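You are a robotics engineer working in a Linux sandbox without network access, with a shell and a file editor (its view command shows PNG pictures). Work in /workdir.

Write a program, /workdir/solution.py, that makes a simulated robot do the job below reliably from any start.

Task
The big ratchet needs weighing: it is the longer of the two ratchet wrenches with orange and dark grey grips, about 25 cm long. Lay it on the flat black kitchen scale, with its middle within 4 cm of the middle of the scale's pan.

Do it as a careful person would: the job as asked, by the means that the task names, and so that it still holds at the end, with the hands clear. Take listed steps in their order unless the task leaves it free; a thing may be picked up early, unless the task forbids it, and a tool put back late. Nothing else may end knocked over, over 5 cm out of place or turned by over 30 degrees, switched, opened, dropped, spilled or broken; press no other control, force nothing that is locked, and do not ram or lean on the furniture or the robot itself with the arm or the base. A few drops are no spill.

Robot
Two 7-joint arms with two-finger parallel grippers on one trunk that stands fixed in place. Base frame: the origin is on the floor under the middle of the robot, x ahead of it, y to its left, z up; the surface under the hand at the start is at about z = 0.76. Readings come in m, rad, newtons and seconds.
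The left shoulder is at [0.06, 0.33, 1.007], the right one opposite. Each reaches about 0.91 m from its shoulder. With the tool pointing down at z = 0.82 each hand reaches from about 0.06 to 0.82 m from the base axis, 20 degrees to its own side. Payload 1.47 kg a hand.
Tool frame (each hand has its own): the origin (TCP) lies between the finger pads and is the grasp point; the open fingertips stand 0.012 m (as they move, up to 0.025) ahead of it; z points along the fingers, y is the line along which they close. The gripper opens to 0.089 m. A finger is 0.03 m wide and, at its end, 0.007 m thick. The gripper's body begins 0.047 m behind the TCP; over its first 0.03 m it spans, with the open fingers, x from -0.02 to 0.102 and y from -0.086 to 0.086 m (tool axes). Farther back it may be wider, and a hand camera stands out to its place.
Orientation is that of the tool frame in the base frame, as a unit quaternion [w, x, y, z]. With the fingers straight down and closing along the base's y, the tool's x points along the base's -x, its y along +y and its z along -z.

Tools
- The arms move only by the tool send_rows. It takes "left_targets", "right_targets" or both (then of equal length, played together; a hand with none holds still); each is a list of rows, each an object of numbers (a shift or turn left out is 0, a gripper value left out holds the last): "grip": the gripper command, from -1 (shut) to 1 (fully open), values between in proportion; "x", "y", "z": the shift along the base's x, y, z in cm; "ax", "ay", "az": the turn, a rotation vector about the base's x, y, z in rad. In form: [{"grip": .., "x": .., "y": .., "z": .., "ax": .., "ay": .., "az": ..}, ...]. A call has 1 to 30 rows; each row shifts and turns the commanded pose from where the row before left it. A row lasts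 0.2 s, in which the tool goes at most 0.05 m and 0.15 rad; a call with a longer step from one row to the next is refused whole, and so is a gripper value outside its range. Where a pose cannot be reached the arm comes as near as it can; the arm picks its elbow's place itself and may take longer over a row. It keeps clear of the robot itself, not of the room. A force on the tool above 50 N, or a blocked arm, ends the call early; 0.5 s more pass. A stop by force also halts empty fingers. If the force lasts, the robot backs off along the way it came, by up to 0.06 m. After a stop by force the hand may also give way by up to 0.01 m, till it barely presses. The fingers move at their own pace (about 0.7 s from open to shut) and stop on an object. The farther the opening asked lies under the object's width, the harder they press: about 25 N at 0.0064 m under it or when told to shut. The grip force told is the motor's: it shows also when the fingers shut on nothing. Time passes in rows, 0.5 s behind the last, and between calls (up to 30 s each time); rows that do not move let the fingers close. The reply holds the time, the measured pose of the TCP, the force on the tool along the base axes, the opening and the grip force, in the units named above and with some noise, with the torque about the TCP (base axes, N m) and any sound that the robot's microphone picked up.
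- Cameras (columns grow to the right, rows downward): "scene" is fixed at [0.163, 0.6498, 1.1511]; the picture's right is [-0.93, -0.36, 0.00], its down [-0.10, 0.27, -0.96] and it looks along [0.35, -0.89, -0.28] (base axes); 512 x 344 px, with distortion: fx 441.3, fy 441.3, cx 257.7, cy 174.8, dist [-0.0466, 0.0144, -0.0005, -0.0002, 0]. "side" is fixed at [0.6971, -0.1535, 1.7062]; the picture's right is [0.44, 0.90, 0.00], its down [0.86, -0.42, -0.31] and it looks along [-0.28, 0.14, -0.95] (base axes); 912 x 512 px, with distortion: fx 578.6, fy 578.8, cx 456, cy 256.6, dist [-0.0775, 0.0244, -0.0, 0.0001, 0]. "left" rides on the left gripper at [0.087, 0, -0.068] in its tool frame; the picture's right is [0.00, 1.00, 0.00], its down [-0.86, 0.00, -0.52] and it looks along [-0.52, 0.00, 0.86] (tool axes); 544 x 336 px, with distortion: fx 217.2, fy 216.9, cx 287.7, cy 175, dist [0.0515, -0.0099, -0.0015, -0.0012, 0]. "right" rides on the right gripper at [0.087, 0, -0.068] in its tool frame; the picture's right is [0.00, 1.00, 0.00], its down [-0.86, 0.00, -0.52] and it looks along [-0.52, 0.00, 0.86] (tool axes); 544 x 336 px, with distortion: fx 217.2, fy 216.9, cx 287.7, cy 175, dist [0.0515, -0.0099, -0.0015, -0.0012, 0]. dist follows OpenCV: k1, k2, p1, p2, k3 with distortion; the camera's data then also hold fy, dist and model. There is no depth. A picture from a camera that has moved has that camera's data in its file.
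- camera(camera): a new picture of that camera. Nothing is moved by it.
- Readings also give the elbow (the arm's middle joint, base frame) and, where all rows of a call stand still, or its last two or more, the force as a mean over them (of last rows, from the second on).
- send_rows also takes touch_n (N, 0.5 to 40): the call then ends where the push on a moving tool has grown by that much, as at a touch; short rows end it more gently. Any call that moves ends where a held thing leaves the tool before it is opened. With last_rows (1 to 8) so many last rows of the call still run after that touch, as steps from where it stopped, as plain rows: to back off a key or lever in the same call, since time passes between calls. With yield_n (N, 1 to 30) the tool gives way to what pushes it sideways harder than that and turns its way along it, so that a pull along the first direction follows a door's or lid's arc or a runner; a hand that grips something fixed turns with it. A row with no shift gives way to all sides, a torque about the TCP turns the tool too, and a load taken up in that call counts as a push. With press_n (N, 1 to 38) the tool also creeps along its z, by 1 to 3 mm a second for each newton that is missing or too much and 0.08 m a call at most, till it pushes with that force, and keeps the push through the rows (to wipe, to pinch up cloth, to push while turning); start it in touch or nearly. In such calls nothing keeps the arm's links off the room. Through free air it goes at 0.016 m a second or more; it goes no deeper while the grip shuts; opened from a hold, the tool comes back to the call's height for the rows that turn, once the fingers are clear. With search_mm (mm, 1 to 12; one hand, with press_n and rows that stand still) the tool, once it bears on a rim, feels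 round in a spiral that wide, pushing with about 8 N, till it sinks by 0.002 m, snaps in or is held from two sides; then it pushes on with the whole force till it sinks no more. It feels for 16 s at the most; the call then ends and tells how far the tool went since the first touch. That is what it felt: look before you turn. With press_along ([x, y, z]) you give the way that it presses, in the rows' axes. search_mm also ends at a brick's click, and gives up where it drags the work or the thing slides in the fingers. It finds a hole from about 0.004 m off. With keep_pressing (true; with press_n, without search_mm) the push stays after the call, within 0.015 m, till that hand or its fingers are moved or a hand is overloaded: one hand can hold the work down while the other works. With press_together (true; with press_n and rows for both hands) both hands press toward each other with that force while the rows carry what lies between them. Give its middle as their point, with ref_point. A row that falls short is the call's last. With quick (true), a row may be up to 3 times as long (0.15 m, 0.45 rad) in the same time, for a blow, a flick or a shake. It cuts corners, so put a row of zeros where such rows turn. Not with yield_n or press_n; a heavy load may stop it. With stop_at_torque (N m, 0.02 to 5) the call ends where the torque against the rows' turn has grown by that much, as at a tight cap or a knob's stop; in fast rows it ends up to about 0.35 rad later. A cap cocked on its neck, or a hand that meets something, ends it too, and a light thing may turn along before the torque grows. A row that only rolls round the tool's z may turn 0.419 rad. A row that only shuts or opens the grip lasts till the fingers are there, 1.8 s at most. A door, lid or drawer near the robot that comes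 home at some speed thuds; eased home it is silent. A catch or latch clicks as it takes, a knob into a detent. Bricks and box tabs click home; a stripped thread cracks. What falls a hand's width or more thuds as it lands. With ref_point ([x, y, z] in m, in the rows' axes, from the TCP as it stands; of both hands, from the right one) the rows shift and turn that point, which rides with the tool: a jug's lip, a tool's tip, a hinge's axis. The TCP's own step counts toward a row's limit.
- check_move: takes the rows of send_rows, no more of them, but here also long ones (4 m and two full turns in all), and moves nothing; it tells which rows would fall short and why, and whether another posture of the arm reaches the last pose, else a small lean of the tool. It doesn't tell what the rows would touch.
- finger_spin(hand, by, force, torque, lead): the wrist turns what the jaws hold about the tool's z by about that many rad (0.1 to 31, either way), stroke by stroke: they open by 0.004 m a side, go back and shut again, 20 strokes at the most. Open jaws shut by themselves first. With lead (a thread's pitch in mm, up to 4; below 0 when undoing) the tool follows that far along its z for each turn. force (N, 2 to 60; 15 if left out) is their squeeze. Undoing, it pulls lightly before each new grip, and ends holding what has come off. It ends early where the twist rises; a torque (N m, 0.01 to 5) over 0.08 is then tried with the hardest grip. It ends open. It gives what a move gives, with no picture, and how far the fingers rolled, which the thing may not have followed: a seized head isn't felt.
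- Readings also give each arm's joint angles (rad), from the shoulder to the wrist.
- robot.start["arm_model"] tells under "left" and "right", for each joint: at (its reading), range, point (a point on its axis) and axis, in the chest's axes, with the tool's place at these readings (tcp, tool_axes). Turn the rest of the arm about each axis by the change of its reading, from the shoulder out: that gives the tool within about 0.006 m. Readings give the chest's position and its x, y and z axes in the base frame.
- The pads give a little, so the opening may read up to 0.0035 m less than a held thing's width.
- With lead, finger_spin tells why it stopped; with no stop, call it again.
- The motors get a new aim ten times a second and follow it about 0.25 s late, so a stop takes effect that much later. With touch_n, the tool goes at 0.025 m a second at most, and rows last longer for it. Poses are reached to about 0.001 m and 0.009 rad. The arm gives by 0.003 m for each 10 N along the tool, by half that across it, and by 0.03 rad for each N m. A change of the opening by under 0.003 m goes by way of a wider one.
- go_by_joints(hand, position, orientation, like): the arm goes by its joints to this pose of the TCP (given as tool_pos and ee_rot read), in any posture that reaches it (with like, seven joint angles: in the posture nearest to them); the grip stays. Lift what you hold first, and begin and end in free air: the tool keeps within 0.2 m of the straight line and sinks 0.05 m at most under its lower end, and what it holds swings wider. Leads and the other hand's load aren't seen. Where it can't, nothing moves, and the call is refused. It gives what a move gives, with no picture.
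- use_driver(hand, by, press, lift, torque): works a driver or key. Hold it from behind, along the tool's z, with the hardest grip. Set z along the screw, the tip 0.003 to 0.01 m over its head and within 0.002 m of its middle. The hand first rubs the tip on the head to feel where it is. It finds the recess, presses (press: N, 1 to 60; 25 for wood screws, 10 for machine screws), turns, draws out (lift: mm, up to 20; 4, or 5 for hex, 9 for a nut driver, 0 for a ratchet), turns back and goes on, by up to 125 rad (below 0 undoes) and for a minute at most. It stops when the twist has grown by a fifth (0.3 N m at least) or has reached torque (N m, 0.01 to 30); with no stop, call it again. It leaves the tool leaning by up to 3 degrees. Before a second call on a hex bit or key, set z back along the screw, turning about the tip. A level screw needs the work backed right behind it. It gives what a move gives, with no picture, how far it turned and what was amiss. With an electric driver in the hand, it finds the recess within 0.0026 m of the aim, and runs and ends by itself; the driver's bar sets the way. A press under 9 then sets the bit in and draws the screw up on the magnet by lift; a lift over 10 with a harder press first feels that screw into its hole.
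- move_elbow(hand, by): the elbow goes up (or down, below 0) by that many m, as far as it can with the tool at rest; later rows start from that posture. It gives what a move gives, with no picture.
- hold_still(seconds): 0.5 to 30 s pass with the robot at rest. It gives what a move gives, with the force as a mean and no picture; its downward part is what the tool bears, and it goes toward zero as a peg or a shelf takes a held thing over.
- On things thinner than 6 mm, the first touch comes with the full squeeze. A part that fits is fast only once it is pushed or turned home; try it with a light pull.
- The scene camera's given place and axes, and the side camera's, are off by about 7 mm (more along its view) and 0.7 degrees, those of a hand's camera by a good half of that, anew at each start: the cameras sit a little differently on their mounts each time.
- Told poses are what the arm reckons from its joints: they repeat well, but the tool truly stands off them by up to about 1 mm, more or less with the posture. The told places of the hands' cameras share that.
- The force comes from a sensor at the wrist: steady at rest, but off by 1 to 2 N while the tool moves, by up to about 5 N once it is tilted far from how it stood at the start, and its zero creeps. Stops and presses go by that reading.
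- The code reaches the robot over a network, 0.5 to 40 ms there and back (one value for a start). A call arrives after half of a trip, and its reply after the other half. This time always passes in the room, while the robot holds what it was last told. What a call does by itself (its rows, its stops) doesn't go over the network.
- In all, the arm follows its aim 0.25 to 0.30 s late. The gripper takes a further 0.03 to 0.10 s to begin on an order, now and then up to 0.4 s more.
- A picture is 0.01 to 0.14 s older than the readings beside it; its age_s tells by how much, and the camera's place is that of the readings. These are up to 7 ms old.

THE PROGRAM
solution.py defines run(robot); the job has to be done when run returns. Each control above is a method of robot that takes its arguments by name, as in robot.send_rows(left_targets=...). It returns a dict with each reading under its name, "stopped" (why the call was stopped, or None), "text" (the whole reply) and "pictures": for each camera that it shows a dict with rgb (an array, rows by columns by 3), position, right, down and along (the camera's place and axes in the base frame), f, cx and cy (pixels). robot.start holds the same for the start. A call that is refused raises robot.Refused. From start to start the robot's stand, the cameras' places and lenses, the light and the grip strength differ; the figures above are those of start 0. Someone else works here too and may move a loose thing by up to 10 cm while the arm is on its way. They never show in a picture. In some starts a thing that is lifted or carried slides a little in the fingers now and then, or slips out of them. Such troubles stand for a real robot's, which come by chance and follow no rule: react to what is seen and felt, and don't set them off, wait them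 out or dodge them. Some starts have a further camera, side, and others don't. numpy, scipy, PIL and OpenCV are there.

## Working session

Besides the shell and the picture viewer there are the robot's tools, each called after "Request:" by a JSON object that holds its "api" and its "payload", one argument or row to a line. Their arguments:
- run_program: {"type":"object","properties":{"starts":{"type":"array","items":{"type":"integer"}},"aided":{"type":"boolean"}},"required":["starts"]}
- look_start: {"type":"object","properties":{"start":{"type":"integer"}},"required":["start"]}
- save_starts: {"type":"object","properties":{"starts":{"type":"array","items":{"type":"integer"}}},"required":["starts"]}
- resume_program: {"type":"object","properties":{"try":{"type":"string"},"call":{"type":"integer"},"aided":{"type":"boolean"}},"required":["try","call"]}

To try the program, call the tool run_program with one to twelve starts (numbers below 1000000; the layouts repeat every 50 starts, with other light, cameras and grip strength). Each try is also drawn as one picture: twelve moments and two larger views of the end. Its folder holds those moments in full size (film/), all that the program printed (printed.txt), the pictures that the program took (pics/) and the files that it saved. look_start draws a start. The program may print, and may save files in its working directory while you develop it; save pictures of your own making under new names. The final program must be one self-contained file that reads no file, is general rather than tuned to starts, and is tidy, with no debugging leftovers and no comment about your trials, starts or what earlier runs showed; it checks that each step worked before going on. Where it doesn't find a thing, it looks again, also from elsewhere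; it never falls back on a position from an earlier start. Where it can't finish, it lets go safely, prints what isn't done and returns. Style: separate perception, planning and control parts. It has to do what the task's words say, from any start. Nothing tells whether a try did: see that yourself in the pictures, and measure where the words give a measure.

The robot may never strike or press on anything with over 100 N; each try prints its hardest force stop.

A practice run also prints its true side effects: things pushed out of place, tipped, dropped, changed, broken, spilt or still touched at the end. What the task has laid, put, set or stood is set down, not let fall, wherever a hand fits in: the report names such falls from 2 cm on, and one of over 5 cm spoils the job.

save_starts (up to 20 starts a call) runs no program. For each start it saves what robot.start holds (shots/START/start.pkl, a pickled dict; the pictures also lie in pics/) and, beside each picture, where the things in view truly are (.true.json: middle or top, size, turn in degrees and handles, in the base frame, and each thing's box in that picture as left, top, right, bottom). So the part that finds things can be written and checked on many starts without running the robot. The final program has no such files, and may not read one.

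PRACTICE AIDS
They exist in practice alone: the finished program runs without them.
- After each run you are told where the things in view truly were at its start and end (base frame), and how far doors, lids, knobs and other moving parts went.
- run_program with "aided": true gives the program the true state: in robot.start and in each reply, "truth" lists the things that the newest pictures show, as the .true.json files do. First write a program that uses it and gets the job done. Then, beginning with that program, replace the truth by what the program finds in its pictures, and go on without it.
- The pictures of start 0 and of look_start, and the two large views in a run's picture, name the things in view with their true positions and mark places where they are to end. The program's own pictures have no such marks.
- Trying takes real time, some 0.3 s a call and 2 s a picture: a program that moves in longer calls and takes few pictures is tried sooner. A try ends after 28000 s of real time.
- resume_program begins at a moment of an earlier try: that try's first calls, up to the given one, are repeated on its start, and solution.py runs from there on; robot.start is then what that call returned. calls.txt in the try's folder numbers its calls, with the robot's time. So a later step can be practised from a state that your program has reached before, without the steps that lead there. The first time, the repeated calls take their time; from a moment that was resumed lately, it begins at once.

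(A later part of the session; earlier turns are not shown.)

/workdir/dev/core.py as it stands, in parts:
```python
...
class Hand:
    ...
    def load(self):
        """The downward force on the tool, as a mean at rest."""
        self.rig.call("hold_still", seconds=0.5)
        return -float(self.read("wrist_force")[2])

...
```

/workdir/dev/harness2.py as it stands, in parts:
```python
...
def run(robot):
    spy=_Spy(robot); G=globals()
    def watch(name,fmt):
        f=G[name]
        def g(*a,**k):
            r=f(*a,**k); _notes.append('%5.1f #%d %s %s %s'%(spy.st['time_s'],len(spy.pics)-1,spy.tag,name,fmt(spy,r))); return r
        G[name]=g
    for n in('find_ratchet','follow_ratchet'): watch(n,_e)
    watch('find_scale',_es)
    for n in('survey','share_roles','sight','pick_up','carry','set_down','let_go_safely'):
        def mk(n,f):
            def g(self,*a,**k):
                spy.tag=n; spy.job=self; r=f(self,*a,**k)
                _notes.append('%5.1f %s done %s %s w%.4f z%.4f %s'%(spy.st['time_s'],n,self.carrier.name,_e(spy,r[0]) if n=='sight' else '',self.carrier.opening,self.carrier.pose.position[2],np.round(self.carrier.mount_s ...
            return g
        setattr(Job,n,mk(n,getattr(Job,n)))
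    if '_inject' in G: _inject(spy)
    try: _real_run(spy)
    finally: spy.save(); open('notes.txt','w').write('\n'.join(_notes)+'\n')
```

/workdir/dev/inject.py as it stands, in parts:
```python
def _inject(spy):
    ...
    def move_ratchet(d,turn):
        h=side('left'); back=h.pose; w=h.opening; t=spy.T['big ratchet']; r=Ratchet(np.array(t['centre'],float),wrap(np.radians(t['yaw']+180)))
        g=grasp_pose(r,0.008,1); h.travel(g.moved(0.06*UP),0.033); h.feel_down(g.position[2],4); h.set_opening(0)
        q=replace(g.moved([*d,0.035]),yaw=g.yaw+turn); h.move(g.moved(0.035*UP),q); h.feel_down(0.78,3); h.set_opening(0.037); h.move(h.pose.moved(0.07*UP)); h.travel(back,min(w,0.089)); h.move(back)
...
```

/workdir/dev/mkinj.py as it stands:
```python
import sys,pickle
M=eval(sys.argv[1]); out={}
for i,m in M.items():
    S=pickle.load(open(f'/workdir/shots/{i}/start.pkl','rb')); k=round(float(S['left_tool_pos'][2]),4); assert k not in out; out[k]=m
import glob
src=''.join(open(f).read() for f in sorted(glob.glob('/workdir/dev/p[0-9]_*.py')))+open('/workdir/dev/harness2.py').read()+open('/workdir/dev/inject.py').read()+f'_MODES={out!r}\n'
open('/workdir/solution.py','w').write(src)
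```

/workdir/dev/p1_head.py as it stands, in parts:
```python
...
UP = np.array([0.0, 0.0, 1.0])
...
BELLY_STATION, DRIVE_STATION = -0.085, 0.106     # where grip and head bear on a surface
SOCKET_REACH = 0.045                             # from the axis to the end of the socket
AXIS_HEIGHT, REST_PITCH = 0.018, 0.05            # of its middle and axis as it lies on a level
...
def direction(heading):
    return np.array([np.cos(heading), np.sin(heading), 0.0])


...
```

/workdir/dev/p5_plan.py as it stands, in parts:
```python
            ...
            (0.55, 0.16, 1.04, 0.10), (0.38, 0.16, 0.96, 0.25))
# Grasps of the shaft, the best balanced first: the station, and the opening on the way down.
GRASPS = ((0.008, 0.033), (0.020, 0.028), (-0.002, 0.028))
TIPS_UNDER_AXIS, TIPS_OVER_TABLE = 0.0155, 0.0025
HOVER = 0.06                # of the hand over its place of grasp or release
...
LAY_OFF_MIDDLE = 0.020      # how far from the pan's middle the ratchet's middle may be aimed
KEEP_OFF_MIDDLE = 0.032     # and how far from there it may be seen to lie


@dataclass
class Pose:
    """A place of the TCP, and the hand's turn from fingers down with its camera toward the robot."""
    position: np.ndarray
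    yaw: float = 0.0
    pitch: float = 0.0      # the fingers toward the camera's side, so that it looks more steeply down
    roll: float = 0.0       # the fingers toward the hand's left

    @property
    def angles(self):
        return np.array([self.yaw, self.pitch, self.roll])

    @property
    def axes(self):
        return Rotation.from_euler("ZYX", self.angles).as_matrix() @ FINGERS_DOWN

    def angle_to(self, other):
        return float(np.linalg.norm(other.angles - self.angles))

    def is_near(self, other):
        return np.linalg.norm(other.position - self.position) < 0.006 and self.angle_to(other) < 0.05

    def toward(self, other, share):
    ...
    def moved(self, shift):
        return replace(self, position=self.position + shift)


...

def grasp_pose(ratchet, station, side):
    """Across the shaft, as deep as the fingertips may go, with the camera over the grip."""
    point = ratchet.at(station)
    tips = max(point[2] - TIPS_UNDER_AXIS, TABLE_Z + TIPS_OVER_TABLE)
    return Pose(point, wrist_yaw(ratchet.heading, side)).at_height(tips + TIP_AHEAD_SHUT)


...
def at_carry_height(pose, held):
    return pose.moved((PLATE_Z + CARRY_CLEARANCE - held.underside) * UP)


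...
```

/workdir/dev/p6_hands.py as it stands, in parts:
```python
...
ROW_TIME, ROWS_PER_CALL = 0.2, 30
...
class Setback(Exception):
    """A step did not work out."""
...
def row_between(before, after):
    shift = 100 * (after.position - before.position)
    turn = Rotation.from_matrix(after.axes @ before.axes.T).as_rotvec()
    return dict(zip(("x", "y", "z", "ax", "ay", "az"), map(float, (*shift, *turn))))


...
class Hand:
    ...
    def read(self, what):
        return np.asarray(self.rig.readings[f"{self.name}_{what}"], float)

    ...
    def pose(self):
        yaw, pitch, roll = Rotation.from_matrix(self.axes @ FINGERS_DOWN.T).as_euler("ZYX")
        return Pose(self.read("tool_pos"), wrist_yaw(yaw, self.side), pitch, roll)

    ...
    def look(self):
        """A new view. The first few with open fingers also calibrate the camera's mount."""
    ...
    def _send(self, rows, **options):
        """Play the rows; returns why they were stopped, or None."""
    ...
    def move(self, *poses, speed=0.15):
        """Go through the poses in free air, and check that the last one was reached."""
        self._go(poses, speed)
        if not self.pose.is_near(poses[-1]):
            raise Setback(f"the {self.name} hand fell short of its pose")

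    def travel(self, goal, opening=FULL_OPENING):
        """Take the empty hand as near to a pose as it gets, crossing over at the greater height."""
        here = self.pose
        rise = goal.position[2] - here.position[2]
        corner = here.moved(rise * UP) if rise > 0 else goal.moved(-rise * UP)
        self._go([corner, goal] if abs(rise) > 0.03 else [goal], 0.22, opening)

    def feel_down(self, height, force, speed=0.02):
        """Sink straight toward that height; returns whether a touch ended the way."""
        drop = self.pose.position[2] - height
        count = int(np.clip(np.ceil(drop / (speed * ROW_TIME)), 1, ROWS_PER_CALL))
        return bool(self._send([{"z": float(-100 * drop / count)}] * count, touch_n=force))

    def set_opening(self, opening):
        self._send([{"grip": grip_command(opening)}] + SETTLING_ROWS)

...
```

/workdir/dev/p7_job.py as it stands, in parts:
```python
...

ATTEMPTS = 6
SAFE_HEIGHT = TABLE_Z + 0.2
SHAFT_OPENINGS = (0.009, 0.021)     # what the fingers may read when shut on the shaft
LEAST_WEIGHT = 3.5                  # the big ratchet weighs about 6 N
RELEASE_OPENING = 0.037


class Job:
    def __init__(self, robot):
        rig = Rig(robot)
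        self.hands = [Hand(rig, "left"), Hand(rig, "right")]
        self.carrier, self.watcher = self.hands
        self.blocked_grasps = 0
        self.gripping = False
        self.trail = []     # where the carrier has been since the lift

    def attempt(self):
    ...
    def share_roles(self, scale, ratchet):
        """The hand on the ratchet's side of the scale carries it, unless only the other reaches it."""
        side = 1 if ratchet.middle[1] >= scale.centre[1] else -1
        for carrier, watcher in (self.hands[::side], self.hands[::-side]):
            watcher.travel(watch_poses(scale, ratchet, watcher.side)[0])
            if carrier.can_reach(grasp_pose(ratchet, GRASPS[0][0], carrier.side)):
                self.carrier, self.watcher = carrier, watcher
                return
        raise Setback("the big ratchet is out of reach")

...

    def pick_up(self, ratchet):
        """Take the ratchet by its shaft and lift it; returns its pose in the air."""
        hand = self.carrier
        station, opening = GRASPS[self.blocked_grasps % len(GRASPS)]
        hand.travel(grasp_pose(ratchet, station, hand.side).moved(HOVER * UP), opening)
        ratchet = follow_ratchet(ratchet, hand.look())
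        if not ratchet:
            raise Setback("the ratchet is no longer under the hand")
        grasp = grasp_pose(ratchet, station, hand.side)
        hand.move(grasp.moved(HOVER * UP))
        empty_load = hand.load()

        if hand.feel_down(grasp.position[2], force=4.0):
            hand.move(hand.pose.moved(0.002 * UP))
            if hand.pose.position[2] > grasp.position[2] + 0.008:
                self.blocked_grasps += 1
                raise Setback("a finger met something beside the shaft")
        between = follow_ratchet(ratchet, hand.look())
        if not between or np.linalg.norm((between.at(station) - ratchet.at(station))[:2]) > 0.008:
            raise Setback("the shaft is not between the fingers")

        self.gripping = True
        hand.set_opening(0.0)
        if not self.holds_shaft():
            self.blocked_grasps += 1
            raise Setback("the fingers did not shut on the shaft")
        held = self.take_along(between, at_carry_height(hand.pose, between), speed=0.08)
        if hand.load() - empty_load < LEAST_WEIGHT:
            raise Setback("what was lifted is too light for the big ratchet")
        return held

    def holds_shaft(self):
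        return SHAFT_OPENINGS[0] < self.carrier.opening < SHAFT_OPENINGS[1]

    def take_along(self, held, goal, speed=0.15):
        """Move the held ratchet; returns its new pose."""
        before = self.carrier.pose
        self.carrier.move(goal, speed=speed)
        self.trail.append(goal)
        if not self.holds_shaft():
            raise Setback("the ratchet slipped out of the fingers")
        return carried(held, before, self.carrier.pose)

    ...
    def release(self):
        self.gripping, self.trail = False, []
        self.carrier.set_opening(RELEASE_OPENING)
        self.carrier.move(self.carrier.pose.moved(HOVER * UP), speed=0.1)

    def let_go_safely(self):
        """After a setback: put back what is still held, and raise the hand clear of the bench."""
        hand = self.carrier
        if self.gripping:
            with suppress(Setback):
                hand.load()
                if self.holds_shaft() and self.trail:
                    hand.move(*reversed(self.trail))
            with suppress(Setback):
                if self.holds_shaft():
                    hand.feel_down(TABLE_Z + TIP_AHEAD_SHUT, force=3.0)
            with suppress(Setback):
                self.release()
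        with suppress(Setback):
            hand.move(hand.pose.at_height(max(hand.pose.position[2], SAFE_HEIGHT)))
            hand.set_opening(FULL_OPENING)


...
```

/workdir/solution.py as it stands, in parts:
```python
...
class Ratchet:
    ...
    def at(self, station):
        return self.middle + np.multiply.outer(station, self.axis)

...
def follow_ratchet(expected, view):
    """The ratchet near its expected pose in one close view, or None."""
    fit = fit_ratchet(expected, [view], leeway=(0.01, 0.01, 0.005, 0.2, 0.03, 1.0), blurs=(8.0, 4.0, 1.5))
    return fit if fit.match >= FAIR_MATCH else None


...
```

View /workdir/runs/011_start104/film.png

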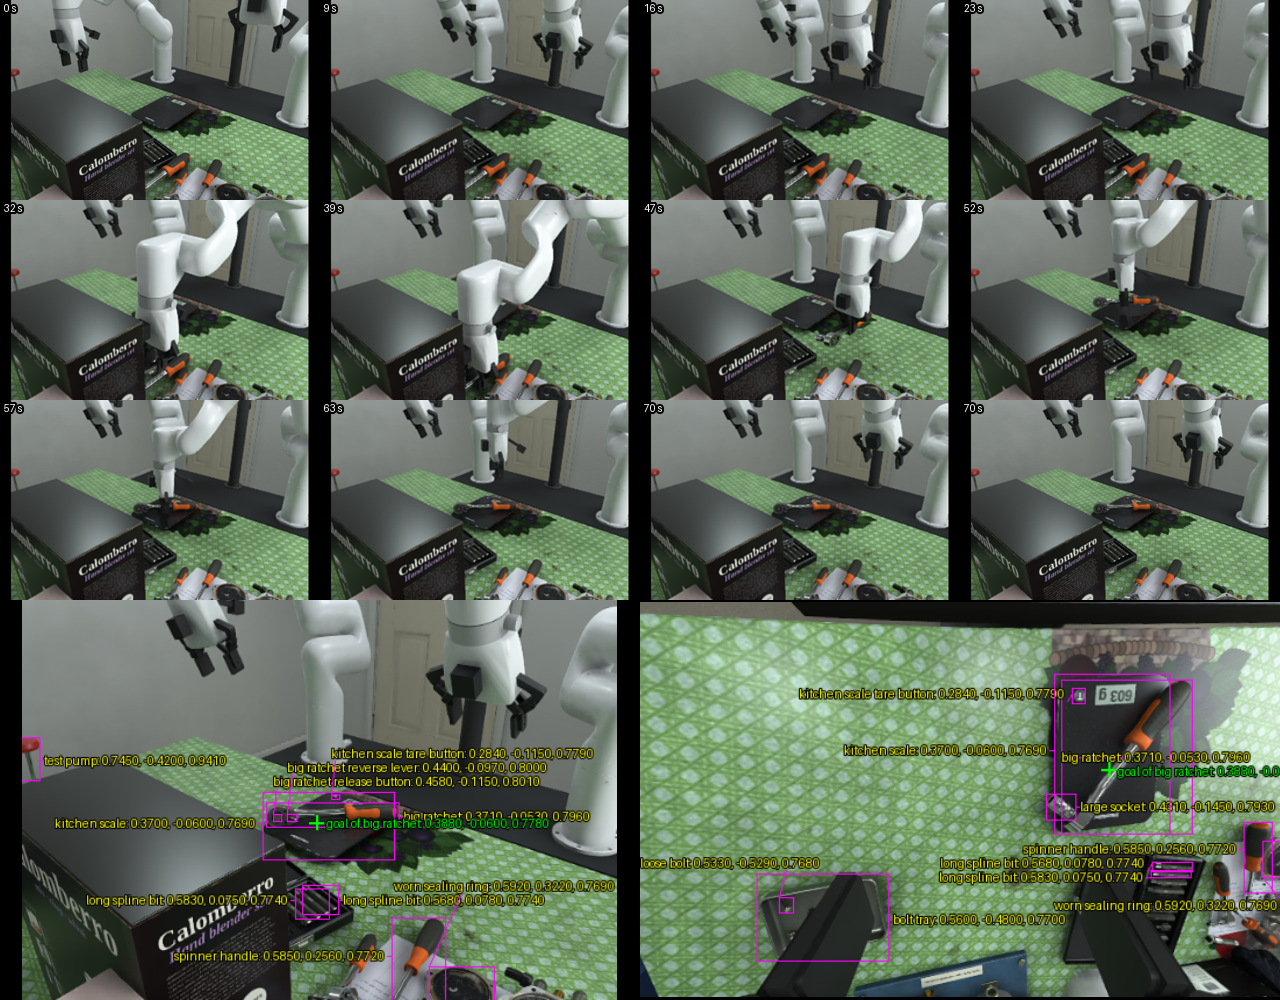

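```bash
cd /workdir; cat runs/011_start104/calls.txt | cut -c1-170; cat runs/009_start18/notes.txt | cut -c1-140 | head -40; cat dev/sheet.py
```

```text
1 0.1 s camera
2 1.3 s go_by_joints
3 1.4 s camera
4 4.8 s send_rows
5 9.3 s go_by_joints
6 10.8 s send_rows
7 12.2 s send_rows
8 12.2 s camera
9 12.3 s camera
10 16.4 s send_rows
11 18.6 s send_rows
12 18.7 s camera
13 18.8 s camera
14 23.0 s send_rows
15 23.0 s check_move
16 25.8 s send_rows
17 25.9 s camera
18 27.7 s send_rows
19 27.8 s camera
20 32.4 s send_rows
21 32.4 s camera
22 33.9 s send_rows
23 34.9 s hold_still
24 38.7 s send_rows
25 38.8 s camera
26 40.3 s send_rows
27 42.1 s send_rows
28 43.1 s hold_still
29 46.6 s send_rows
30 46.6 s camera
31 46.7 s camera
32 48.4 s check_move
33 51.8 s send_rows
34 51.8 s camera
35 52.0 s camera
36 53.6 s check_move
37 55.8 s send_rows
38 57.1 s send_rows
39 59.2 s send_rows
40 61.2 s send_rows
41 61.2 s camera
42 63.0 s send_rows
43 63.0 s camera
44 64.2 s camera
45 69.6 s send_rows
mode pick_up:1:move_ratchet((-0.09,0.01),0.1)
  9.1 #5 survey find_scale err x-2 y-0 h+0.2 m0.75
  9.1 #5 survey find_ratchet none
  9.1 #5 survey find_ratchet none
 15.2 #7 survey find_ratchet err s-4 l+1 z+4 h+0.8 p+2.8 m0.90
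 15.2 #7 survey find_ratchet none
 15.2 survey done left  w0.0887 z0.9991 [3.4 4.1 0.4]
 20.4 share_roles done left  w0.0887 z0.9991 [3.4 4.1 0.4]
 25.2 #9 sight find_ratchet err s-1 l-0 z+2 h+0.5 p+2.8 m0.91
 25.2 #9 sight find_ratchet err s-0 l-1 z-0 h+1.0 p+2.4 m0.78
 25.2 sight done left err s-0 l-1 z+1 h+0.6 p+3.6 m0.78 w0.0887 z0.9046 [3.4 4.1 0.4]
inject move_ratchet((-0.09,0.01),0.1)
 47.1 #10 pick_up follow_ratchet none
 51.0 let_go_safely done left  w0.0885 z0.9605 [3.4 4.1 0.4]
 63.6 #14 survey find_scale err x-2 y-0 h+0.0 m0.76
 63.6 #14 survey find_ratchet err s-4 l+1 z+5 h-0.1 p+3.5 m0.89
 63.6 #14 survey find_ratchet none
 63.6 survey done left  w0.0885 z1.0199 [3.4 4.1 0.4]
 68.3 share_roles done left  w0.0885 z1.0199 [3.4 4.1 0.4]
 73.5 #16 sight find_ratchet err s-1 l-1 z+2 h+0.4 p+3.1 m0.92
 73.5 #16 sight find_ratchet err s+0 l-2 z-0 h+0.8 p+2.2 m0.86
 73.5 sight done left err s+1 l-2 z+0 h+0.5 p+3.6 m0.86 w0.0885 z0.9053 [3.4 4.1 0.4]
 77.6 #17 pick_up follow_ratchet err s+1 l-1 z-0 h+1.1 p+2.7 m0.91
 88.8 let_go_safely done left  w0.0885 z0.9597 [3.4 4.1 0.4]
 99.3 #21 survey find_scale err x-2 y-0 h+0.5 m0.75
 99.3 #21 survey find_ratchet err s-3 l+1 z+4 h+0.2 p+3.4 m0.90
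 99.3 #21 survey find_ratchet none
 99.3 survey done left  w0.0885 z1.0202 [3.4 4.1 0.4]
104.2 share_roles done left  w0.0885 z1.0202 [3.4 4.1 0.4]
109.4 #23 sight find_ratchet err s-0 l-1 z+1 h+0.3 p+3.1 m0.92
109.4 #23 sight find_ratchet err s+0 l-1 z-1 h+1.2 p+2.0 m0.80
109.4 sight done left err s+1 l-1 z+0 h+0.5 p+3.6 m0.81 w0.0885 z0.9038 [3.4 4.1 0.4]
113.5 #24 pick_up follow_ratchet err s+1 l-1 z-1 h+1.3 p+2.9 m0.92
125.1 let_go_safely done left  w0.0887 z0.9597 [3.4 4.1 0.4]
137.2 #28 survey find_scale err x-2 y-0 h+0.1 m0.77
137.2 #28 survey find_ratchet err s-4 l+0 z+5 h+0.0 p+3.5 m0.88
137.2 #28 survey find_ratchet none
137.2 survey done left  w0.0887 z1.0205 [3.4 4.1 0.4]
142.1 share_roles done left  w0.0887 z1.0206 [3.4 4.1 0.4]
147.3 #30 sight find_ratchet err s-0 l-1 z+1 h+0.3 p+3.0 m0.92
import cv2,numpy as np,pickle,sys
P=pickle.load(open(sys.argv[1],'rb'))
cols=int(sys.argv[2]); sc=float(sys.argv[3])
idx=[int(x) for x in sys.argv[4:]] or range(len(P))
ims=[]
for i in idx:
    p=P[i]; im=cv2.resize(cv2.resize(np.ascontiguousarray(p['rgb'][:,:,::-1]),(544,336)),None,fx=sc,fy=sc,interpolation=cv2.INTER_CUBIC if sc>1 else cv2.INTER_AREA)
    cv2.putText(im,f"{i} {p.get('cam','')} {p.get('tag','')}",(4,16),0,0.55,(0,255,255),2); ims.append(im)
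while len(ims)%cols: ims.append(ims[0]*0)
cv2.imwrite('/workdir/dev/z.png',np.vstack([np.hstack(ims[i:i+cols]) for i in range(0,len(ims),cols)]))
```

```bash
cd /workdir; python - <<'E'
import pickle,cv2,numpy as np
ims=[]
for r,idx in (('009_start18',(15,17)),('009_start20',None)):
    P=pickle.load(open(f'runs/{r}/explore.pkl','rb'))
    if idx is None:
        k=[i for i,p in enumerate(P) if p['tag']=='pick_up']; print(k); idx=(k[1]-1,k[1])
    ims.append(np.hstack([cv2.resize(np.ascontiguousarray(P[i]['rgb'][:,:,::-1]),(816,504),interpolation=cv2.INTER_CUBIC) for i in idx]))
    print(P[idx[1]]['truth'][0])
cv2.imwrite('dev/z.png',np.vstack(ims))
E
```

```text
{'name': 'big ratchet', 'centre': [0.572, 0.066, 0.778], 'size': [0.25, 0.039, 0.033], 'yaw': -177.0, 'tilt': 101, 'foot_top_z': [0.753, 0.804]}
[18, 27, 36, 45, 54]
{'name': 'big ratchet', 'centre': [0.595, 0.111, 0.779], 'size': [0.25, 0.039, 0.033], 'yaw': 172.0, 'tilt': 72, 'foot_top_z': [0.752, 0.806]}
```

View /workdir/dev/z.png

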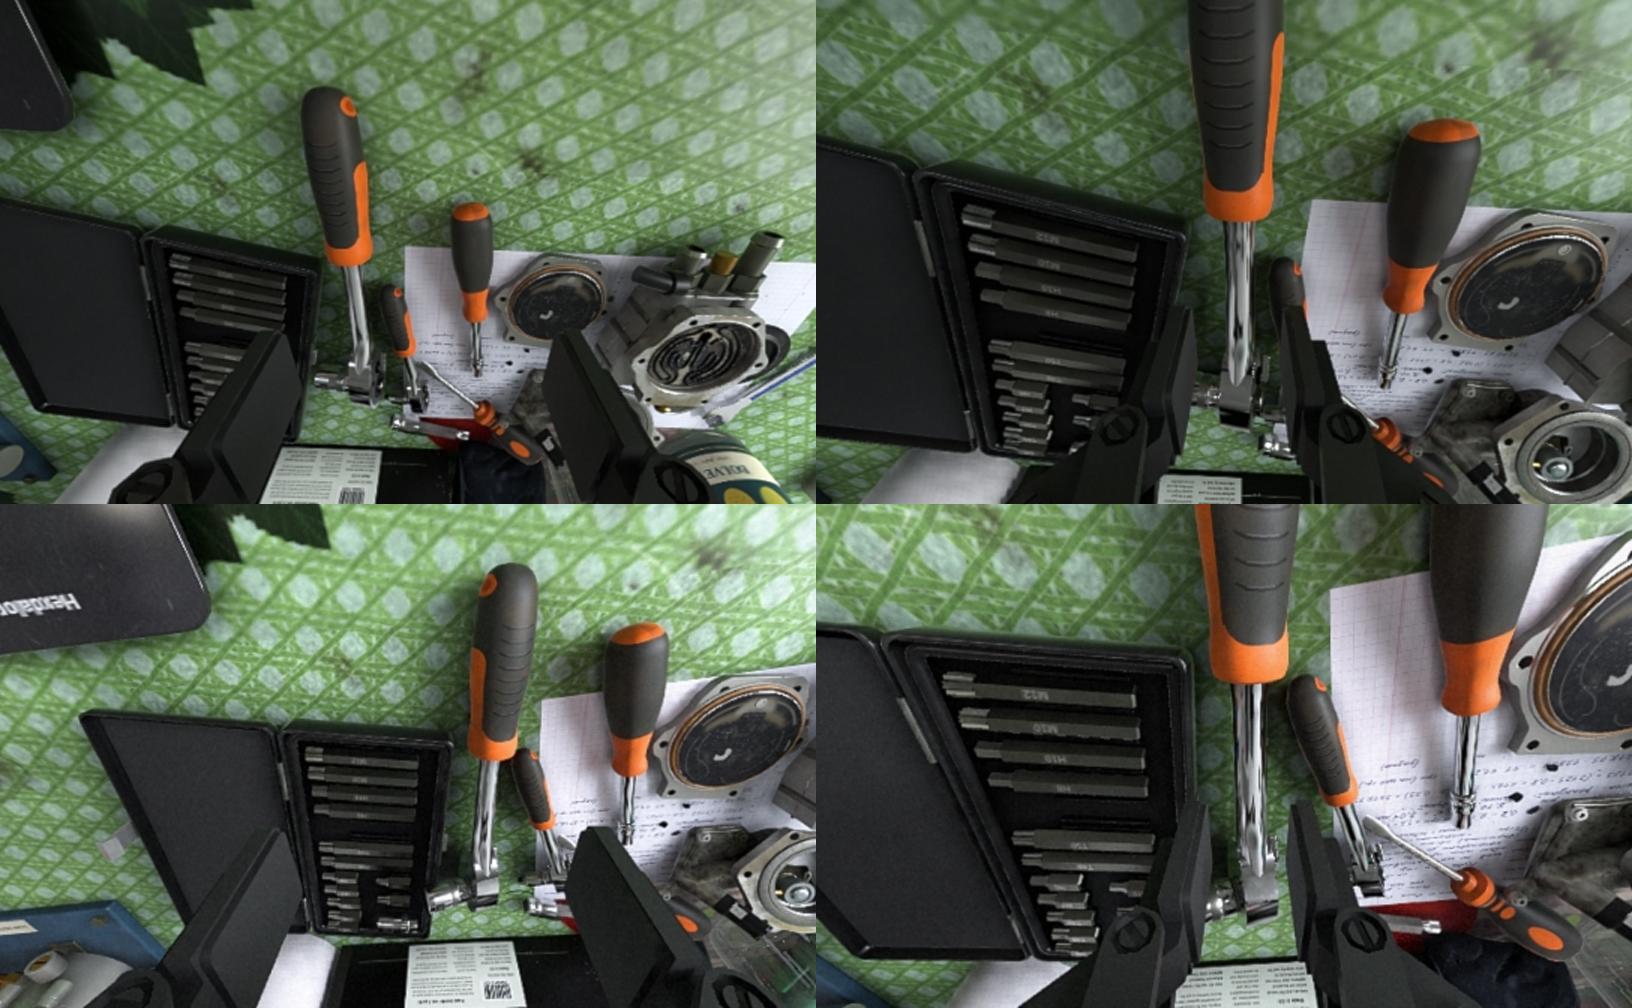

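```bash
cd /workdir/dev; mkdir -p v1; cp p[0-9]_*.py v1/; python - <<'E'
import re
def sub(f,a,b):
    s=open(f).read(); assert s.count(a)==1,(f,a,s.count(a)); open(f,'w').write(s.replace(a,b))
sub('p1_head.py',"SOCKET_REACH = 0.045 ","SHAFT_WIDTH, BELLY_WIDTH = 0.0175, 0.0336\nSOCKET_REACH = 0.045 ")
sub('p5_plan.py','''# Grasps of the shaft, the best balanced first: the station, and the opening on the way down.
GRASPS = ((0.008, 0.033), (0.020, 0.028), (-0.002, 0.028))
''','')
sub('p5_plan.py','''KEEP_OFF_MIDDLE = 0.032     # and how far from there it may be seen to lie

''','''KEEP_OFF_MIDDLE = 0.032     # and how far from there it may be seen to lie
FREEING_WAY = 0.045         # how far a ratchet whose shaft is hemmed in is drawn back


@dataclass(frozen=True)
class Grasp:
    station: float
    width: float    # of the ratchet there
    gap: float      # between it and each finger on the way down

    @property
    def opening(self):
        return self.width + 2 * self.gap

    def fits(self, opening):
        """Whether fingers that read this opening are shut on the ratchet alone."""
        return -0.008 < opening - self.width < 0.0035


# The ratchet hangs level only from near its balance point; the later grasps are for tight places.
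SHAFT_GRASPS = tuple(Grasp(station, SHAFT_WIDTH, gap) for station, gap in
                     ((0.008, 0.008), (0.008, 0.003), (-0.006, 0.003), (0.022, 0.003)))
GRIP_GRASP = Grasp(BELLY_STATION, BELLY_WIDTH, 0.006)

''')
sub('p5_plan.py','''def grasp_pose(ratchet, station, side):
    """Across the shaft, as deep as the fingertips may go, with the camera over the grip."""
    point = ratchet.at(station)
''','''def grasp_pose(ratchet, grasp, side):
    """Across the ratchet, as deep as the fingertips may go, with the camera toward its butt."""
    point = ratchet.at(grasp.station)
''')
sub('p6_hands.py','''    def feel_down(self, height, force, speed=0.02):
        """Sink straight toward that height; returns whether a touch ended the way."""
        drop = self.pose.position[2] - height
        count = int(np.clip(np.ceil(drop / (speed * ROW_TIME)), 1, ROWS_PER_CALL))
        return bool(self._send([{"z": float(-100 * drop / count)}] * count, touch_n=force))
''','''    def feel_along(self, way, force, speed=0.02):
        """Creep along a straight way; returns whether a push of that force ended it."""
        count = int(np.clip(np.ceil(np.linalg.norm(way) / (speed * ROW_TIME)), 1, ROWS_PER_CALL))
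        return bool(self._send([row_between(self.pose, self.pose.moved(way / count))] * count, touch_n=force))

    def feel_down(self, height, force):
        return self.feel_along((height - self.pose.position[2]) * UP, force)
''')
s=open('p7_job.py').read()
a=s.index('    def pick_up(self'); b=s.index('    def take_along(')
s=s[:a]+'''    def pick_up(self, ratchet):
        """Take the ratchet by its shaft and lift it; returns its pose in the air."""
        hand = self.carrier
        empty_load = hand.load()
        for grasp in SHAFT_GRASPS:
            ratchet = self.take_hold(ratchet, grasp)
            if self.holding():
                break
        else:
            self.free_shaft(ratchet)
            raise Setback("the shaft was hemmed in, so the ratchet had to be drawn back first")
        held = self.take_along(ratchet, at_carry_height(hand.pose, ratchet), speed=0.08)
        if hand.load() - empty_load < LEAST_WEIGHT:
            raise Setback("what was lifted is too light for the big ratchet")
        return held

    def take_hold(self, ratchet, grasp):
        """Shut the fingers on the ratchet, or rise empty if a neighbour is in the way; returns its pose."""
        hand = self.carrier
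        hand.travel(grasp_pose(ratchet, grasp, hand.side).moved(HOVER * UP), grasp.opening)
        ratchet = follow_ratchet(ratchet, hand.look())
        if not ratchet:
            raise Setback("the ratchet is no longer under the hand")
        goal = grasp_pose(ratchet, grasp, hand.side)
        hand.move(goal.moved(HOVER * UP))
        if hand.feel_down(goal.position[2], force=4.0):
            hand.move(hand.pose.moved(0.002 * UP))
            if hand.pose.position[2] > goal.position[2] + 0.008:
                hand.move(goal.moved(HOVER * UP))
                return ratchet

        between = follow_ratchet(ratchet, hand.look())
        if not between or np.linalg.norm((between.at(grasp.station) - goal.position)[:2]) > 0.008:
            raise Setback("the ratchet is not between the fingers")
        self.grasp = grasp
        hand.set_opening(0.0)
        if not self.holding():
            self.release()
        return between

    def holding(self):
        return self.grasp is not None and self.grasp.fits(self.carrier.opening)

    def free_shaft(self, ratchet):
        """Draw the ratchet a little way back by its grip, with its head left to slide."""
        hand = self.carrier
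        ratchet = self.take_hold(ratchet, GRIP_GRASP)
        if not self.holding():
            raise Setback("there is no room for the fingers beside shaft or grip")
        rest = hand.pose.position[2]
        hand.move(hand.pose.moved(0.006 * UP))
        hand.feel_along(-FREEING_WAY * direction(ratchet.heading), force=8.0)
        hand.feel_down(rest, force=3.0)
        self.release()

'''+s[b:]
s=s.replace('''SHAFT_OPENINGS = (0.009, 0.021)     # what the fingers may read when shut on the shaft
LEAST_WEIGHT = 3.5                  # the big ratchet weighs about 6 N
RELEASE_OPENING = 0.037
''','''LEAST_WEIGHT = 3.5      # the big ratchet weighs about 6 N
''')
s=s.replace('''        self.blocked_grasps = 0
        self.gripping = False
        self.trail = []     # where the carrier has been since the lift
''','''        self.grasp = None   # the one that the carrier's fingers are shut in
        self.trail = []     # where the carrier has been since the lift
''')
s=s.replace("GRASPS[0][0]","SHAFT_GRASPS[0]").replace("self.holds_shaft()","self.holding()").replace("if self.gripping:","if self.grasp:")
s=s.replace('''        self.gripping, self.trail = False, []
        self.carrier.set_opening(RELEASE_OPENING)
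        self.carrier.move(self.carrier.pose.moved(HOVER * UP), speed=0.1)
''','''        hand, grasp = self.carrier, self.grasp
        self.grasp, self.trail = None, []
        hand.set_opening(max(hand.opening, grasp.width) + 2 * grasp.gap)
        hand.move(hand.pose.moved(HOVER * UP), speed=0.1)
''')
s=s.replace("ATTEMPTS = 6","ATTEMPTS = 8")
open('p7_job.py','w').write(s)
sub('inject.py',"grasp_pose(r,0.008,1)","grasp_pose(r,SHAFT_GRASPS[0],1)")
sub('harness2.py',"'pick_up','carry'","'pick_up','take_hold','free_shaft','carry'")
sub('harness2.py',"spy.tag=n; spy.job=self;","spy.tag=n if n!='take_hold' else spy.tag; spy.job=self;")
E
grep -n "gripping\|holds_shaft\|RELEASE_OPENING\|GRASPS\[" p*.py
python mkinj.py "{18:'pick_up:1:move_ratchet((-0.09,0.01),0.1)',20:'sight:2:move_ratchet((-0.07,0.0),-0.05)',21:'sight:2:move_ratchet((-0.075,0.012),0.0)',22:'sight:2:move_ratchet((-0.095,-0.004),0.05)'}"; python -m pyflakes ../solution.py 2>&1 | head
```

```text
p7_job.py:56:            if carrier.can_reach(grasp_pose(ratchet, SHAFT_GRASPS[0], carrier.side)):
python3.13: No module named pyflakes
```

Request:
{"api": "run_program", "payload": {
  "starts": [18,20,21,22],
  "aided": true
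}}

```text
start 18: the program ran to its end; ended at 201 s after 134 calls; force stops 0; side effects: none; picture: runs/012_start18/film.png
truly, at the start (base frame, m): big ratchet middle [0.663, 0.056, 0.778], turned 177.0 degrees; kitchen scale pan top [0.388, -0.16, 0.778], turned -90.0 degrees; spinner handle middle [0.585, 0.156, 0.772], turned 100.0 degrees; worn sealing ring middle [0.592, 0.222, 0.769], turned -90.0 degrees; reducer cover middle [0.596, 0.221, 0.766], turned -90.0 degrees; long spline bit middle [0.568, -0.022, 0.774], turned -102.0 degrees; small ratchet middle [0.649, 0.104, 0.771], turned -164.0 degrees; long spline bit middle [0.583, -0.025, 0.774], turned -102.0 degrees; long hex bit middle [0.598, -0.027, 0.774], turned -102.0 degrees; small socket middle [0.667, 0.169, 0.766], turned 100.0 degrees; long hex bit middle [0.614, -0.031, 0.774], turned -102.0 degrees; reducer body middle [0.597, 0.312, 0.783], turned -90.0 degrees; small ratchet reverse lever middle [0.689, 0.124, 0.774], turned to 25.0 degrees (shut -25.0, open 25.0); kitchen scale middle [0.37, -0.16, 0.769], turned -90.0 degrees; kitchen scale tare button middle [0.284, -0.215, 0.779], slid to -0.0 (shut 0.0, open 0.002); sheet of squared paper middle [0.652, 0.266, 0.76], its own corners [[0.549, 0.431, 0.76], [0.549, 0.101, 0.76], [0.755, 0.101, 0.76], [0.755, 0.431, 0.76]], 100% lying open
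truly, at the end (base frame, m): big ratchet middle [0.372, -0.146, 0.796], turned 141.0 degrees; kitchen scale pan top [0.388, -0.16, 0.778], turned -90.0 degrees; large socket middle [0.436, -0.235, 0.793], turned 141.0 degrees; big ratchet drive middle [0.444, -0.225, 0.796], turned to -0.0 degrees (shut 0.0, open 360.0); big ratchet release button middle [0.461, -0.204, 0.801], slid to -0.0 (shut 0.0, open 0.003); big ratchet reverse lever middle [0.443, -0.187, 0.8], turned to 24.6 degrees (shut -25.0, open 25.0); loose bolt middle [0.537, -0.537, 0.768], turned 68.0 degrees; spinner handle middle [0.585, 0.156, 0.772], turned 100.0 degrees; loose bolt middle [0.53, -0.563, 0.768], turned -21.0 degrees; kitchen scale tare button middle [0.284, -0.215, 0.779], slid to -0.0 (shut 0.0, open 0.002); loose bolt middle [0.586, -0.538, 0.768], turned -86.0 degrees; loose bolt middle [0.562, -0.573, 0.768], turned 13.0 degrees; bolt tray middle [0.56, -0.58, 0.77], turned -88.0 degrees; worn sealing ring middle [0.592, 0.222, 0.769], turned -90.0 degrees; loose bolt middle [0.556, -0.601, 0.768], turned 111.0 degrees; reducer cover middle [0.596, 0.221, 0.766], turned -90.0 degrees
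truly, parts that move: small ratchet reverse lever turns from -25 (shut) to 25 (open) degrees: 25 at the start, 25 to 25 on the way, 25 at the end; kitchen scale tare button slides from 0 (shut) to 2 (open) mm: -0 at the start, -0 to -0 on the way, -0 at the end; bit case catch turns from 0 (shut) to 25 (open) degrees: -0 at the start, -0 to -0 on the way, -0 at the end; bit case lid turns from 0 (shut) to 180 (open) degrees: 180 at the start, 180 to 180 on the way, 180 at the end; small ratchet release button slides from 0 (shut) to 3 (open) mm: -0 at the start, -0 to -0 on the way, -0 at the end; big ratchet reverse lever turns from -25 (shut) to 25 (open) degrees: 25 at the start, 24.1 to 25 on the way, 24.6 at the end; small ratchet drive turns from 0 (shut) to 360 (open) degrees: 0 at the start, 0 to 0 on the way, 0 at the end; big ratchet release button slides from 0 (shut) to 3 (open) mm: -0 at the start, -0 to -0 on the way, -0 at the end
mode pick_up:1:move_ratchet((-0.09,0.01),0.1)
Setback: the ratchet is no longer under the hand.
Setback: the shaft was hemmed in, so the ratchet had to be drawn back first.
Done: the big ratchet lies on the scale, 1.9 cm from the middle of the pan.

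start 20: the program ran to its end; ended at 128 s after 88 calls; force stops 0; side effects: none; picture: runs/012_start20/film.png
truly, at the start (base frame, m): big ratchet middle [0.663, 0.106, 0.778], turned 177.0 degrees; kitchen scale pan top [0.388, -0.11, 0.778], turned -90.0 degrees; kitchen scale middle [0.37, -0.11, 0.769], turned -90.0 degrees; kitchen scale tare button middle [0.284, -0.165, 0.779], slid to -0.0 (shut 0.0, open 0.002); bit case catch middle [0.606, -0.155, 0.785], turned to -0.0 degrees (shut 0.0, open 25.0); spinner handle middle [0.585, 0.206, 0.772], turned 100.0 degrees; long spline bit middle [0.568, 0.028, 0.774], turned -102.0 degrees; worn sealing ring middle [0.592, 0.272, 0.769], turned -90.0 degrees; bit case lid middle [0.632, -0.098, 0.772], turned to 180.0 degrees (shut 0.0, open 180.0); reducer cover middle [0.596, 0.271, 0.766], turned -90.0 degrees; long spline bit middle [0.583, 0.025, 0.774], turned -102.0 degrees; small ratchet middle [0.649, 0.154, 0.771], turned -164.0 degrees; long hex bit middle [0.598, 0.023, 0.774], turned -102.0 degrees; long hex bit middle [0.614, 0.019, 0.774], turned -102.0 degrees; small socket middle [0.667, 0.219, 0.766], turned 100.0 degrees; reducer body middle [0.597, 0.362, 0.783], turned -90.0 degrees
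truly, at the end (base frame, m): big ratchet middle [0.373, -0.099, 0.796], turned 138.0 degrees; kitchen scale pan top [0.388, -0.11, 0.778], turned -90.0 degrees; large socket middle [0.432, -0.192, 0.797], turned 138.0 degrees; big ratchet drive middle [0.441, -0.182, 0.797], turned to 0.4 degrees (shut 0.0, open 360.0); big ratchet reverse lever middle [0.442, -0.144, 0.796], turned to 25.0 degrees (shut -25.0, open 25.0); loose bolt middle [0.537, -0.487, 0.768], turned 68.0 degrees; spinner handle middle [0.585, 0.206, 0.772], turned 100.0 degrees; loose bolt middle [0.53, -0.513, 0.768], turned -21.0 degrees; kitchen scale tare button middle [0.284, -0.165, 0.779], slid to -0.0 (shut 0.0, open 0.002); loose bolt middle [0.586, -0.488, 0.768], turned -86.0 degrees; loose bolt middle [0.562, -0.523, 0.768], turned 13.0 degrees; bolt tray middle [0.56, -0.53, 0.77], turned -88.0 degrees; kitchen scale middle [0.37, -0.11, 0.769], turned -90.0 degrees; loose bolt middle [0.556, -0.551, 0.768], turned 111.0 degrees; worn sealing ring middle [0.592, 0.272, 0.769], turned -90.0 degrees; reducer cover middle [0.596, 0.271, 0.766], turned -90.0 degrees
truly, parts that move: kitchen scale tare button slides from 0 (shut) to 2 (open) mm: -0 at the start, -0 to -0 on the way, -0 at the end; bit case catch turns from 0 (shut) to 25 (open) degrees: -0 at the start, -0 to -0 on the way, -0 at the end; bit case lid turns from 0 (shut) to 180 (open) degrees: 180 at the start, 180 to 180 on the way, 180 at the end; big ratchet reverse lever turns from -25 (shut) to 25 (open) degrees: 25 at the start, 25 to 25 on the way, 25 at the end; big ratchet release button slides from 0 (shut) to 3 (open) mm: -0 at the start, -0 to -0 on the way, -0 at the end; small ratchet reverse lever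 turns from -25 (shut) to 25 (open) degrees: 25 at the start, 25 to 25 on the way, 25 at the end; small ratchet release button slides from 0 (shut) to 3 (open) mm: -0 at the start, -0 to -0 on the way, -0 at the end; big ratchet drive turns from 0 (shut) to 360 (open) degrees: 0.4 at the start, 0.4 to 0.4 on the way, 0.4 at the end
mode sight:2:move_ratchet((-0.07,0.0),-0.05)
Setback: close views do not show the big ratchet in one place.
Done: the big ratchet lies on the scale, 1.7 cm from the middle of the pan.

start 21: the program ran to its end; ended at 195 s after 127 calls; force stops 0; side effects: none; picture: runs/012_start21/film.png
truly, at the start (base frame, m): big ratchet middle [0.663, 0.056, 0.778], turned 177.0 degrees; kitchen scale pan top [0.388, -0.16, 0.778], turned -90.0 degrees; bit case catch middle [0.606, -0.205, 0.785], turned to -0.0 degrees (shut 0.0, open 25.0); cover bolt middle [0.75, -0.336, 0.818], turned -90.0 degrees; spinner handle middle [0.585, 0.156, 0.772], turned 100.0 degrees; bit case lid middle [0.632, -0.148, 0.772], turned to 180.0 degrees (shut 0.0, open 180.0); cover bolt middle [0.75, -0.384, 0.818], turned -90.0 degrees; pressure screw middle [0.741, -0.36, 0.792], turned to 0.0 degrees (shut 0.0, open 720.0); cover bolt middle [0.792, -0.312, 0.818], turned -90.0 degrees; filter plug middle [0.792, -0.29, 0.812], turned to 0.0 degrees (shut 0.0, open 720.0); domed cover middle [0.792, -0.36, 0.828], turned -90.0 degrees; paper towel roll middle [0.82, -0.161, 0.87], turned -50.0 degrees; worn sealing ring middle [0.592, 0.222, 0.769], turned -90.0 degrees; reducer cover middle [0.596, 0.221, 0.766], turned -90.0 degrees; test pump middle [0.745, -0.52, 0.941], slid to -0.0 (shut 0.0, open 0.055); long spline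 bit middle [0.568, -0.022, 0.774], turned -102.0 degrees
truly, at the end (base frame, m): big ratchet middle [0.373, -0.146, 0.796], turned 141.0 degrees; kitchen scale pan top [0.388, -0.16, 0.778], turned -90.0 degrees; large socket middle [0.438, -0.234, 0.793], turned 142.0 degrees; big ratchet drive middle [0.446, -0.224, 0.796], turned to -2.5 degrees (shut 0.0, open 360.0); big ratchet release button middle [0.463, -0.203, 0.801], slid to -0.0 (shut 0.0, open 0.003); big ratchet reverse lever middle [0.444, -0.186, 0.8], turned to 25.0 degrees (shut -25.0, open 25.0); spinner handle middle [0.585, 0.156, 0.772], turned 100.0 degrees; loose bolt middle [0.53, -0.563, 0.768], turned -21.0 degrees; kitchen scale tare button middle [0.284, -0.215, 0.779], slid to -0.0 (shut 0.0, open 0.002); loose bolt middle [0.586, -0.538, 0.768], turned -86.0 degrees; loose bolt middle [0.562, -0.573, 0.768], turned 13.0 degrees; bolt tray middle [0.56, -0.58, 0.77], turned -88.0 degrees; worn sealing ring middle [0.592, 0.222, 0.769], turned -90.0 degrees; loose bolt middle [0.556, -0.601, 0.768], turned 111.0 degrees; reducer cover middle [0.596, 0.221, 0.766], turned -90.0 degrees; kitchen scale middle [0.37, -0.16, 0.769], turned -90.0 degrees
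truly, parts that move: bit case catch turns from 0 (shut) to 25 (open) degrees: -0 at the start, -0 to -0 on the way, -0 at the end; bit case lid turns from 0 (shut) to 180 (open) degrees: 180 at the start, 180 to 180 on the way, 180 at the end; pressure screw turns from 0 (shut) to 720 (open) degrees: 0 at the start, 0 to 0 on the way, 0 at the end; filter plug turns from 0 (shut) to 720 (open) degrees: 0 at the start, 0 to 0 on the way, 0 at the end; test pump slides from 0 (shut) to 55 (open) mm: -0 at the start, -0 to -0 on the way, -0 at the end; vent valve turns from 0 (shut) to 90 (open) degrees: 0 at the start, 0 to 0 on the way, 0 at the end; kitchen scale tare button slides from 0 (shut) to 2 (open) mm: -0 at the start, -0 to -0 on the way, -0 at the end; big ratchet reverse lever turns from -25 (shut) to 25 (open) degrees: 25 at the start, 25 to 25 on the way, 25 at the end
mode sight:2:move_ratchet((-0.075,0.012),0.0)
Setback: close views do not show the big ratchet in one place.
Setback: the shaft was hemmed in, so the ratchet had to be drawn back first.
Done: the big ratchet lies on the scale, 1.8 cm from the middle of the pan.

start 22: the program ran to its end; ended at 188 s after 127 calls; force stops 0; side effects: none; picture: runs/012_start22/film.png
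truly, at the start (base frame, m): big ratchet middle [0.663, 0.156, 0.778], turned 177.0 degrees; kitchen scale pan top [0.388, -0.06, 0.778], turned -90.0 degrees; worn sealing ring middle [0.592, 0.322, 0.769], turned -90.0 degrees; reducer body middle [0.597, 0.412, 0.783], turned -90.0 degrees; reducer cover middle [0.596, 0.321, 0.766], turned -90.0 degrees; spinner handle middle [0.585, 0.256, 0.772], turned 100.0 degrees; sheet of squared paper middle [0.652, 0.366, 0.76], its own corners [[0.549, 0.531, 0.76], [0.549, 0.201, 0.76], [0.755, 0.201, 0.76], [0.755, 0.531, 0.76]], 100% lying open; kitchen scale middle [0.37, -0.06, 0.769], turned -90.0 degrees; valve housing middle [0.707, 0.365, 0.793], turned -90.0 degrees; small socket middle [0.667, 0.269, 0.766], turned 100.0 degrees; small ratchet middle [0.649, 0.204, 0.771], turned -164.0 degrees; kitchen scale tare button middle [0.284, -0.115, 0.779], slid to -0.0 (shut 0.0, open 0.002); bit case catch middle [0.606, -0.105, 0.785], turned to -0.0 degrees (shut 0.0, open 25.0); worn diaphragm middle [0.647, 0.501, 0.761], turned -90.0 degrees; jar lid middle [0.809, 0.406, 0.88], turned -90.0 degrees; nut middle [0.706, 0.475, 0.764], turned -90.0 degrees
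truly, at the end (base frame, m): big ratchet middle [0.365, -0.053, 0.796], turned 141.0 degrees; kitchen scale pan top [0.388, -0.06, 0.778], turned -90.0 degrees; large socket middle [0.43, -0.141, 0.793], turned 137.0 degrees; big ratchet release button middle [0.455, -0.11, 0.801], slid to -0.0 (shut 0.0, open 0.003); big ratchet reverse lever middle [0.437, -0.093, 0.8], turned to 25.0 degrees (shut -25.0, open 25.0); loose bolt middle [0.537, -0.437, 0.768], turned 68.0 degrees; spinner handle middle [0.585, 0.256, 0.772], turned 100.0 degrees; loose bolt middle [0.53, -0.463, 0.768], turned -21.0 degrees; kitchen scale tare button middle [0.284, -0.115, 0.779], slid to -0.0 (shut 0.0, open 0.002); loose bolt middle [0.586, -0.438, 0.768], turned -86.0 degrees; loose bolt middle [0.562, -0.473, 0.768], turned 13.0 degrees; bolt tray middle [0.56, -0.48, 0.77], turned -88.0 degrees; kitchen scale middle [0.37, -0.06, 0.769], turned -90.0 degrees; long spline bit middle [0.568, 0.078, 0.774], turned -102.0 degrees; loose bolt middle [0.556, -0.501, 0.768], turned 111.0 degrees; loose bolt middle [0.533, -0.529, 0.768], turned -33.0 degrees
truly, parts that move: kitchen scale tare button slides from 0 (shut) to 2 (open) mm: -0 at the start, -0 to -0 on the way, -0 at the end; bit case catch turns from 0 (shut) to 25 (open) degrees: -0 at the start, -0 to -0 on the way, -0 at the end; small ratchet reverse lever turns from -25 (shut) to 25 (open) degrees: 25 at the start, 25 to 25 on the way, 25 at the end; bit case lid turns from 0 (shut) to 180 (open) degrees: 180 at the start, 180 to 180 on the way, 180 at the end; big ratchet reverse lever turns from -25 (shut) to 25 (open) degrees: 25 at the start, 25 to 25 on the way, 25 at the end; big ratchet release button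 slides from 0 (shut) to 3 (open) mm: -0 at the start, -0 to -0 on the way, -0 at the end; small ratchet release button slides from 0 (shut) to 3 (open) mm: -0 at the start, -0 to -0 on the way, -0 at the end; big ratchet drive turns from 0 (shut) to 360 (open) degrees: -0.6 at the start, -0.6 to 22.5 on the way, 22.5 at the end
mode sight:2:move_ratchet((-0.095,-0.004),0.05)
Setback: close views do not show the big ratchet in one place.
Setback: the shaft was hemmed in, so the ratchet had to be drawn back first.
Done: the big ratchet lies on the scale, 2.1 cm from the middle of the pan.
```

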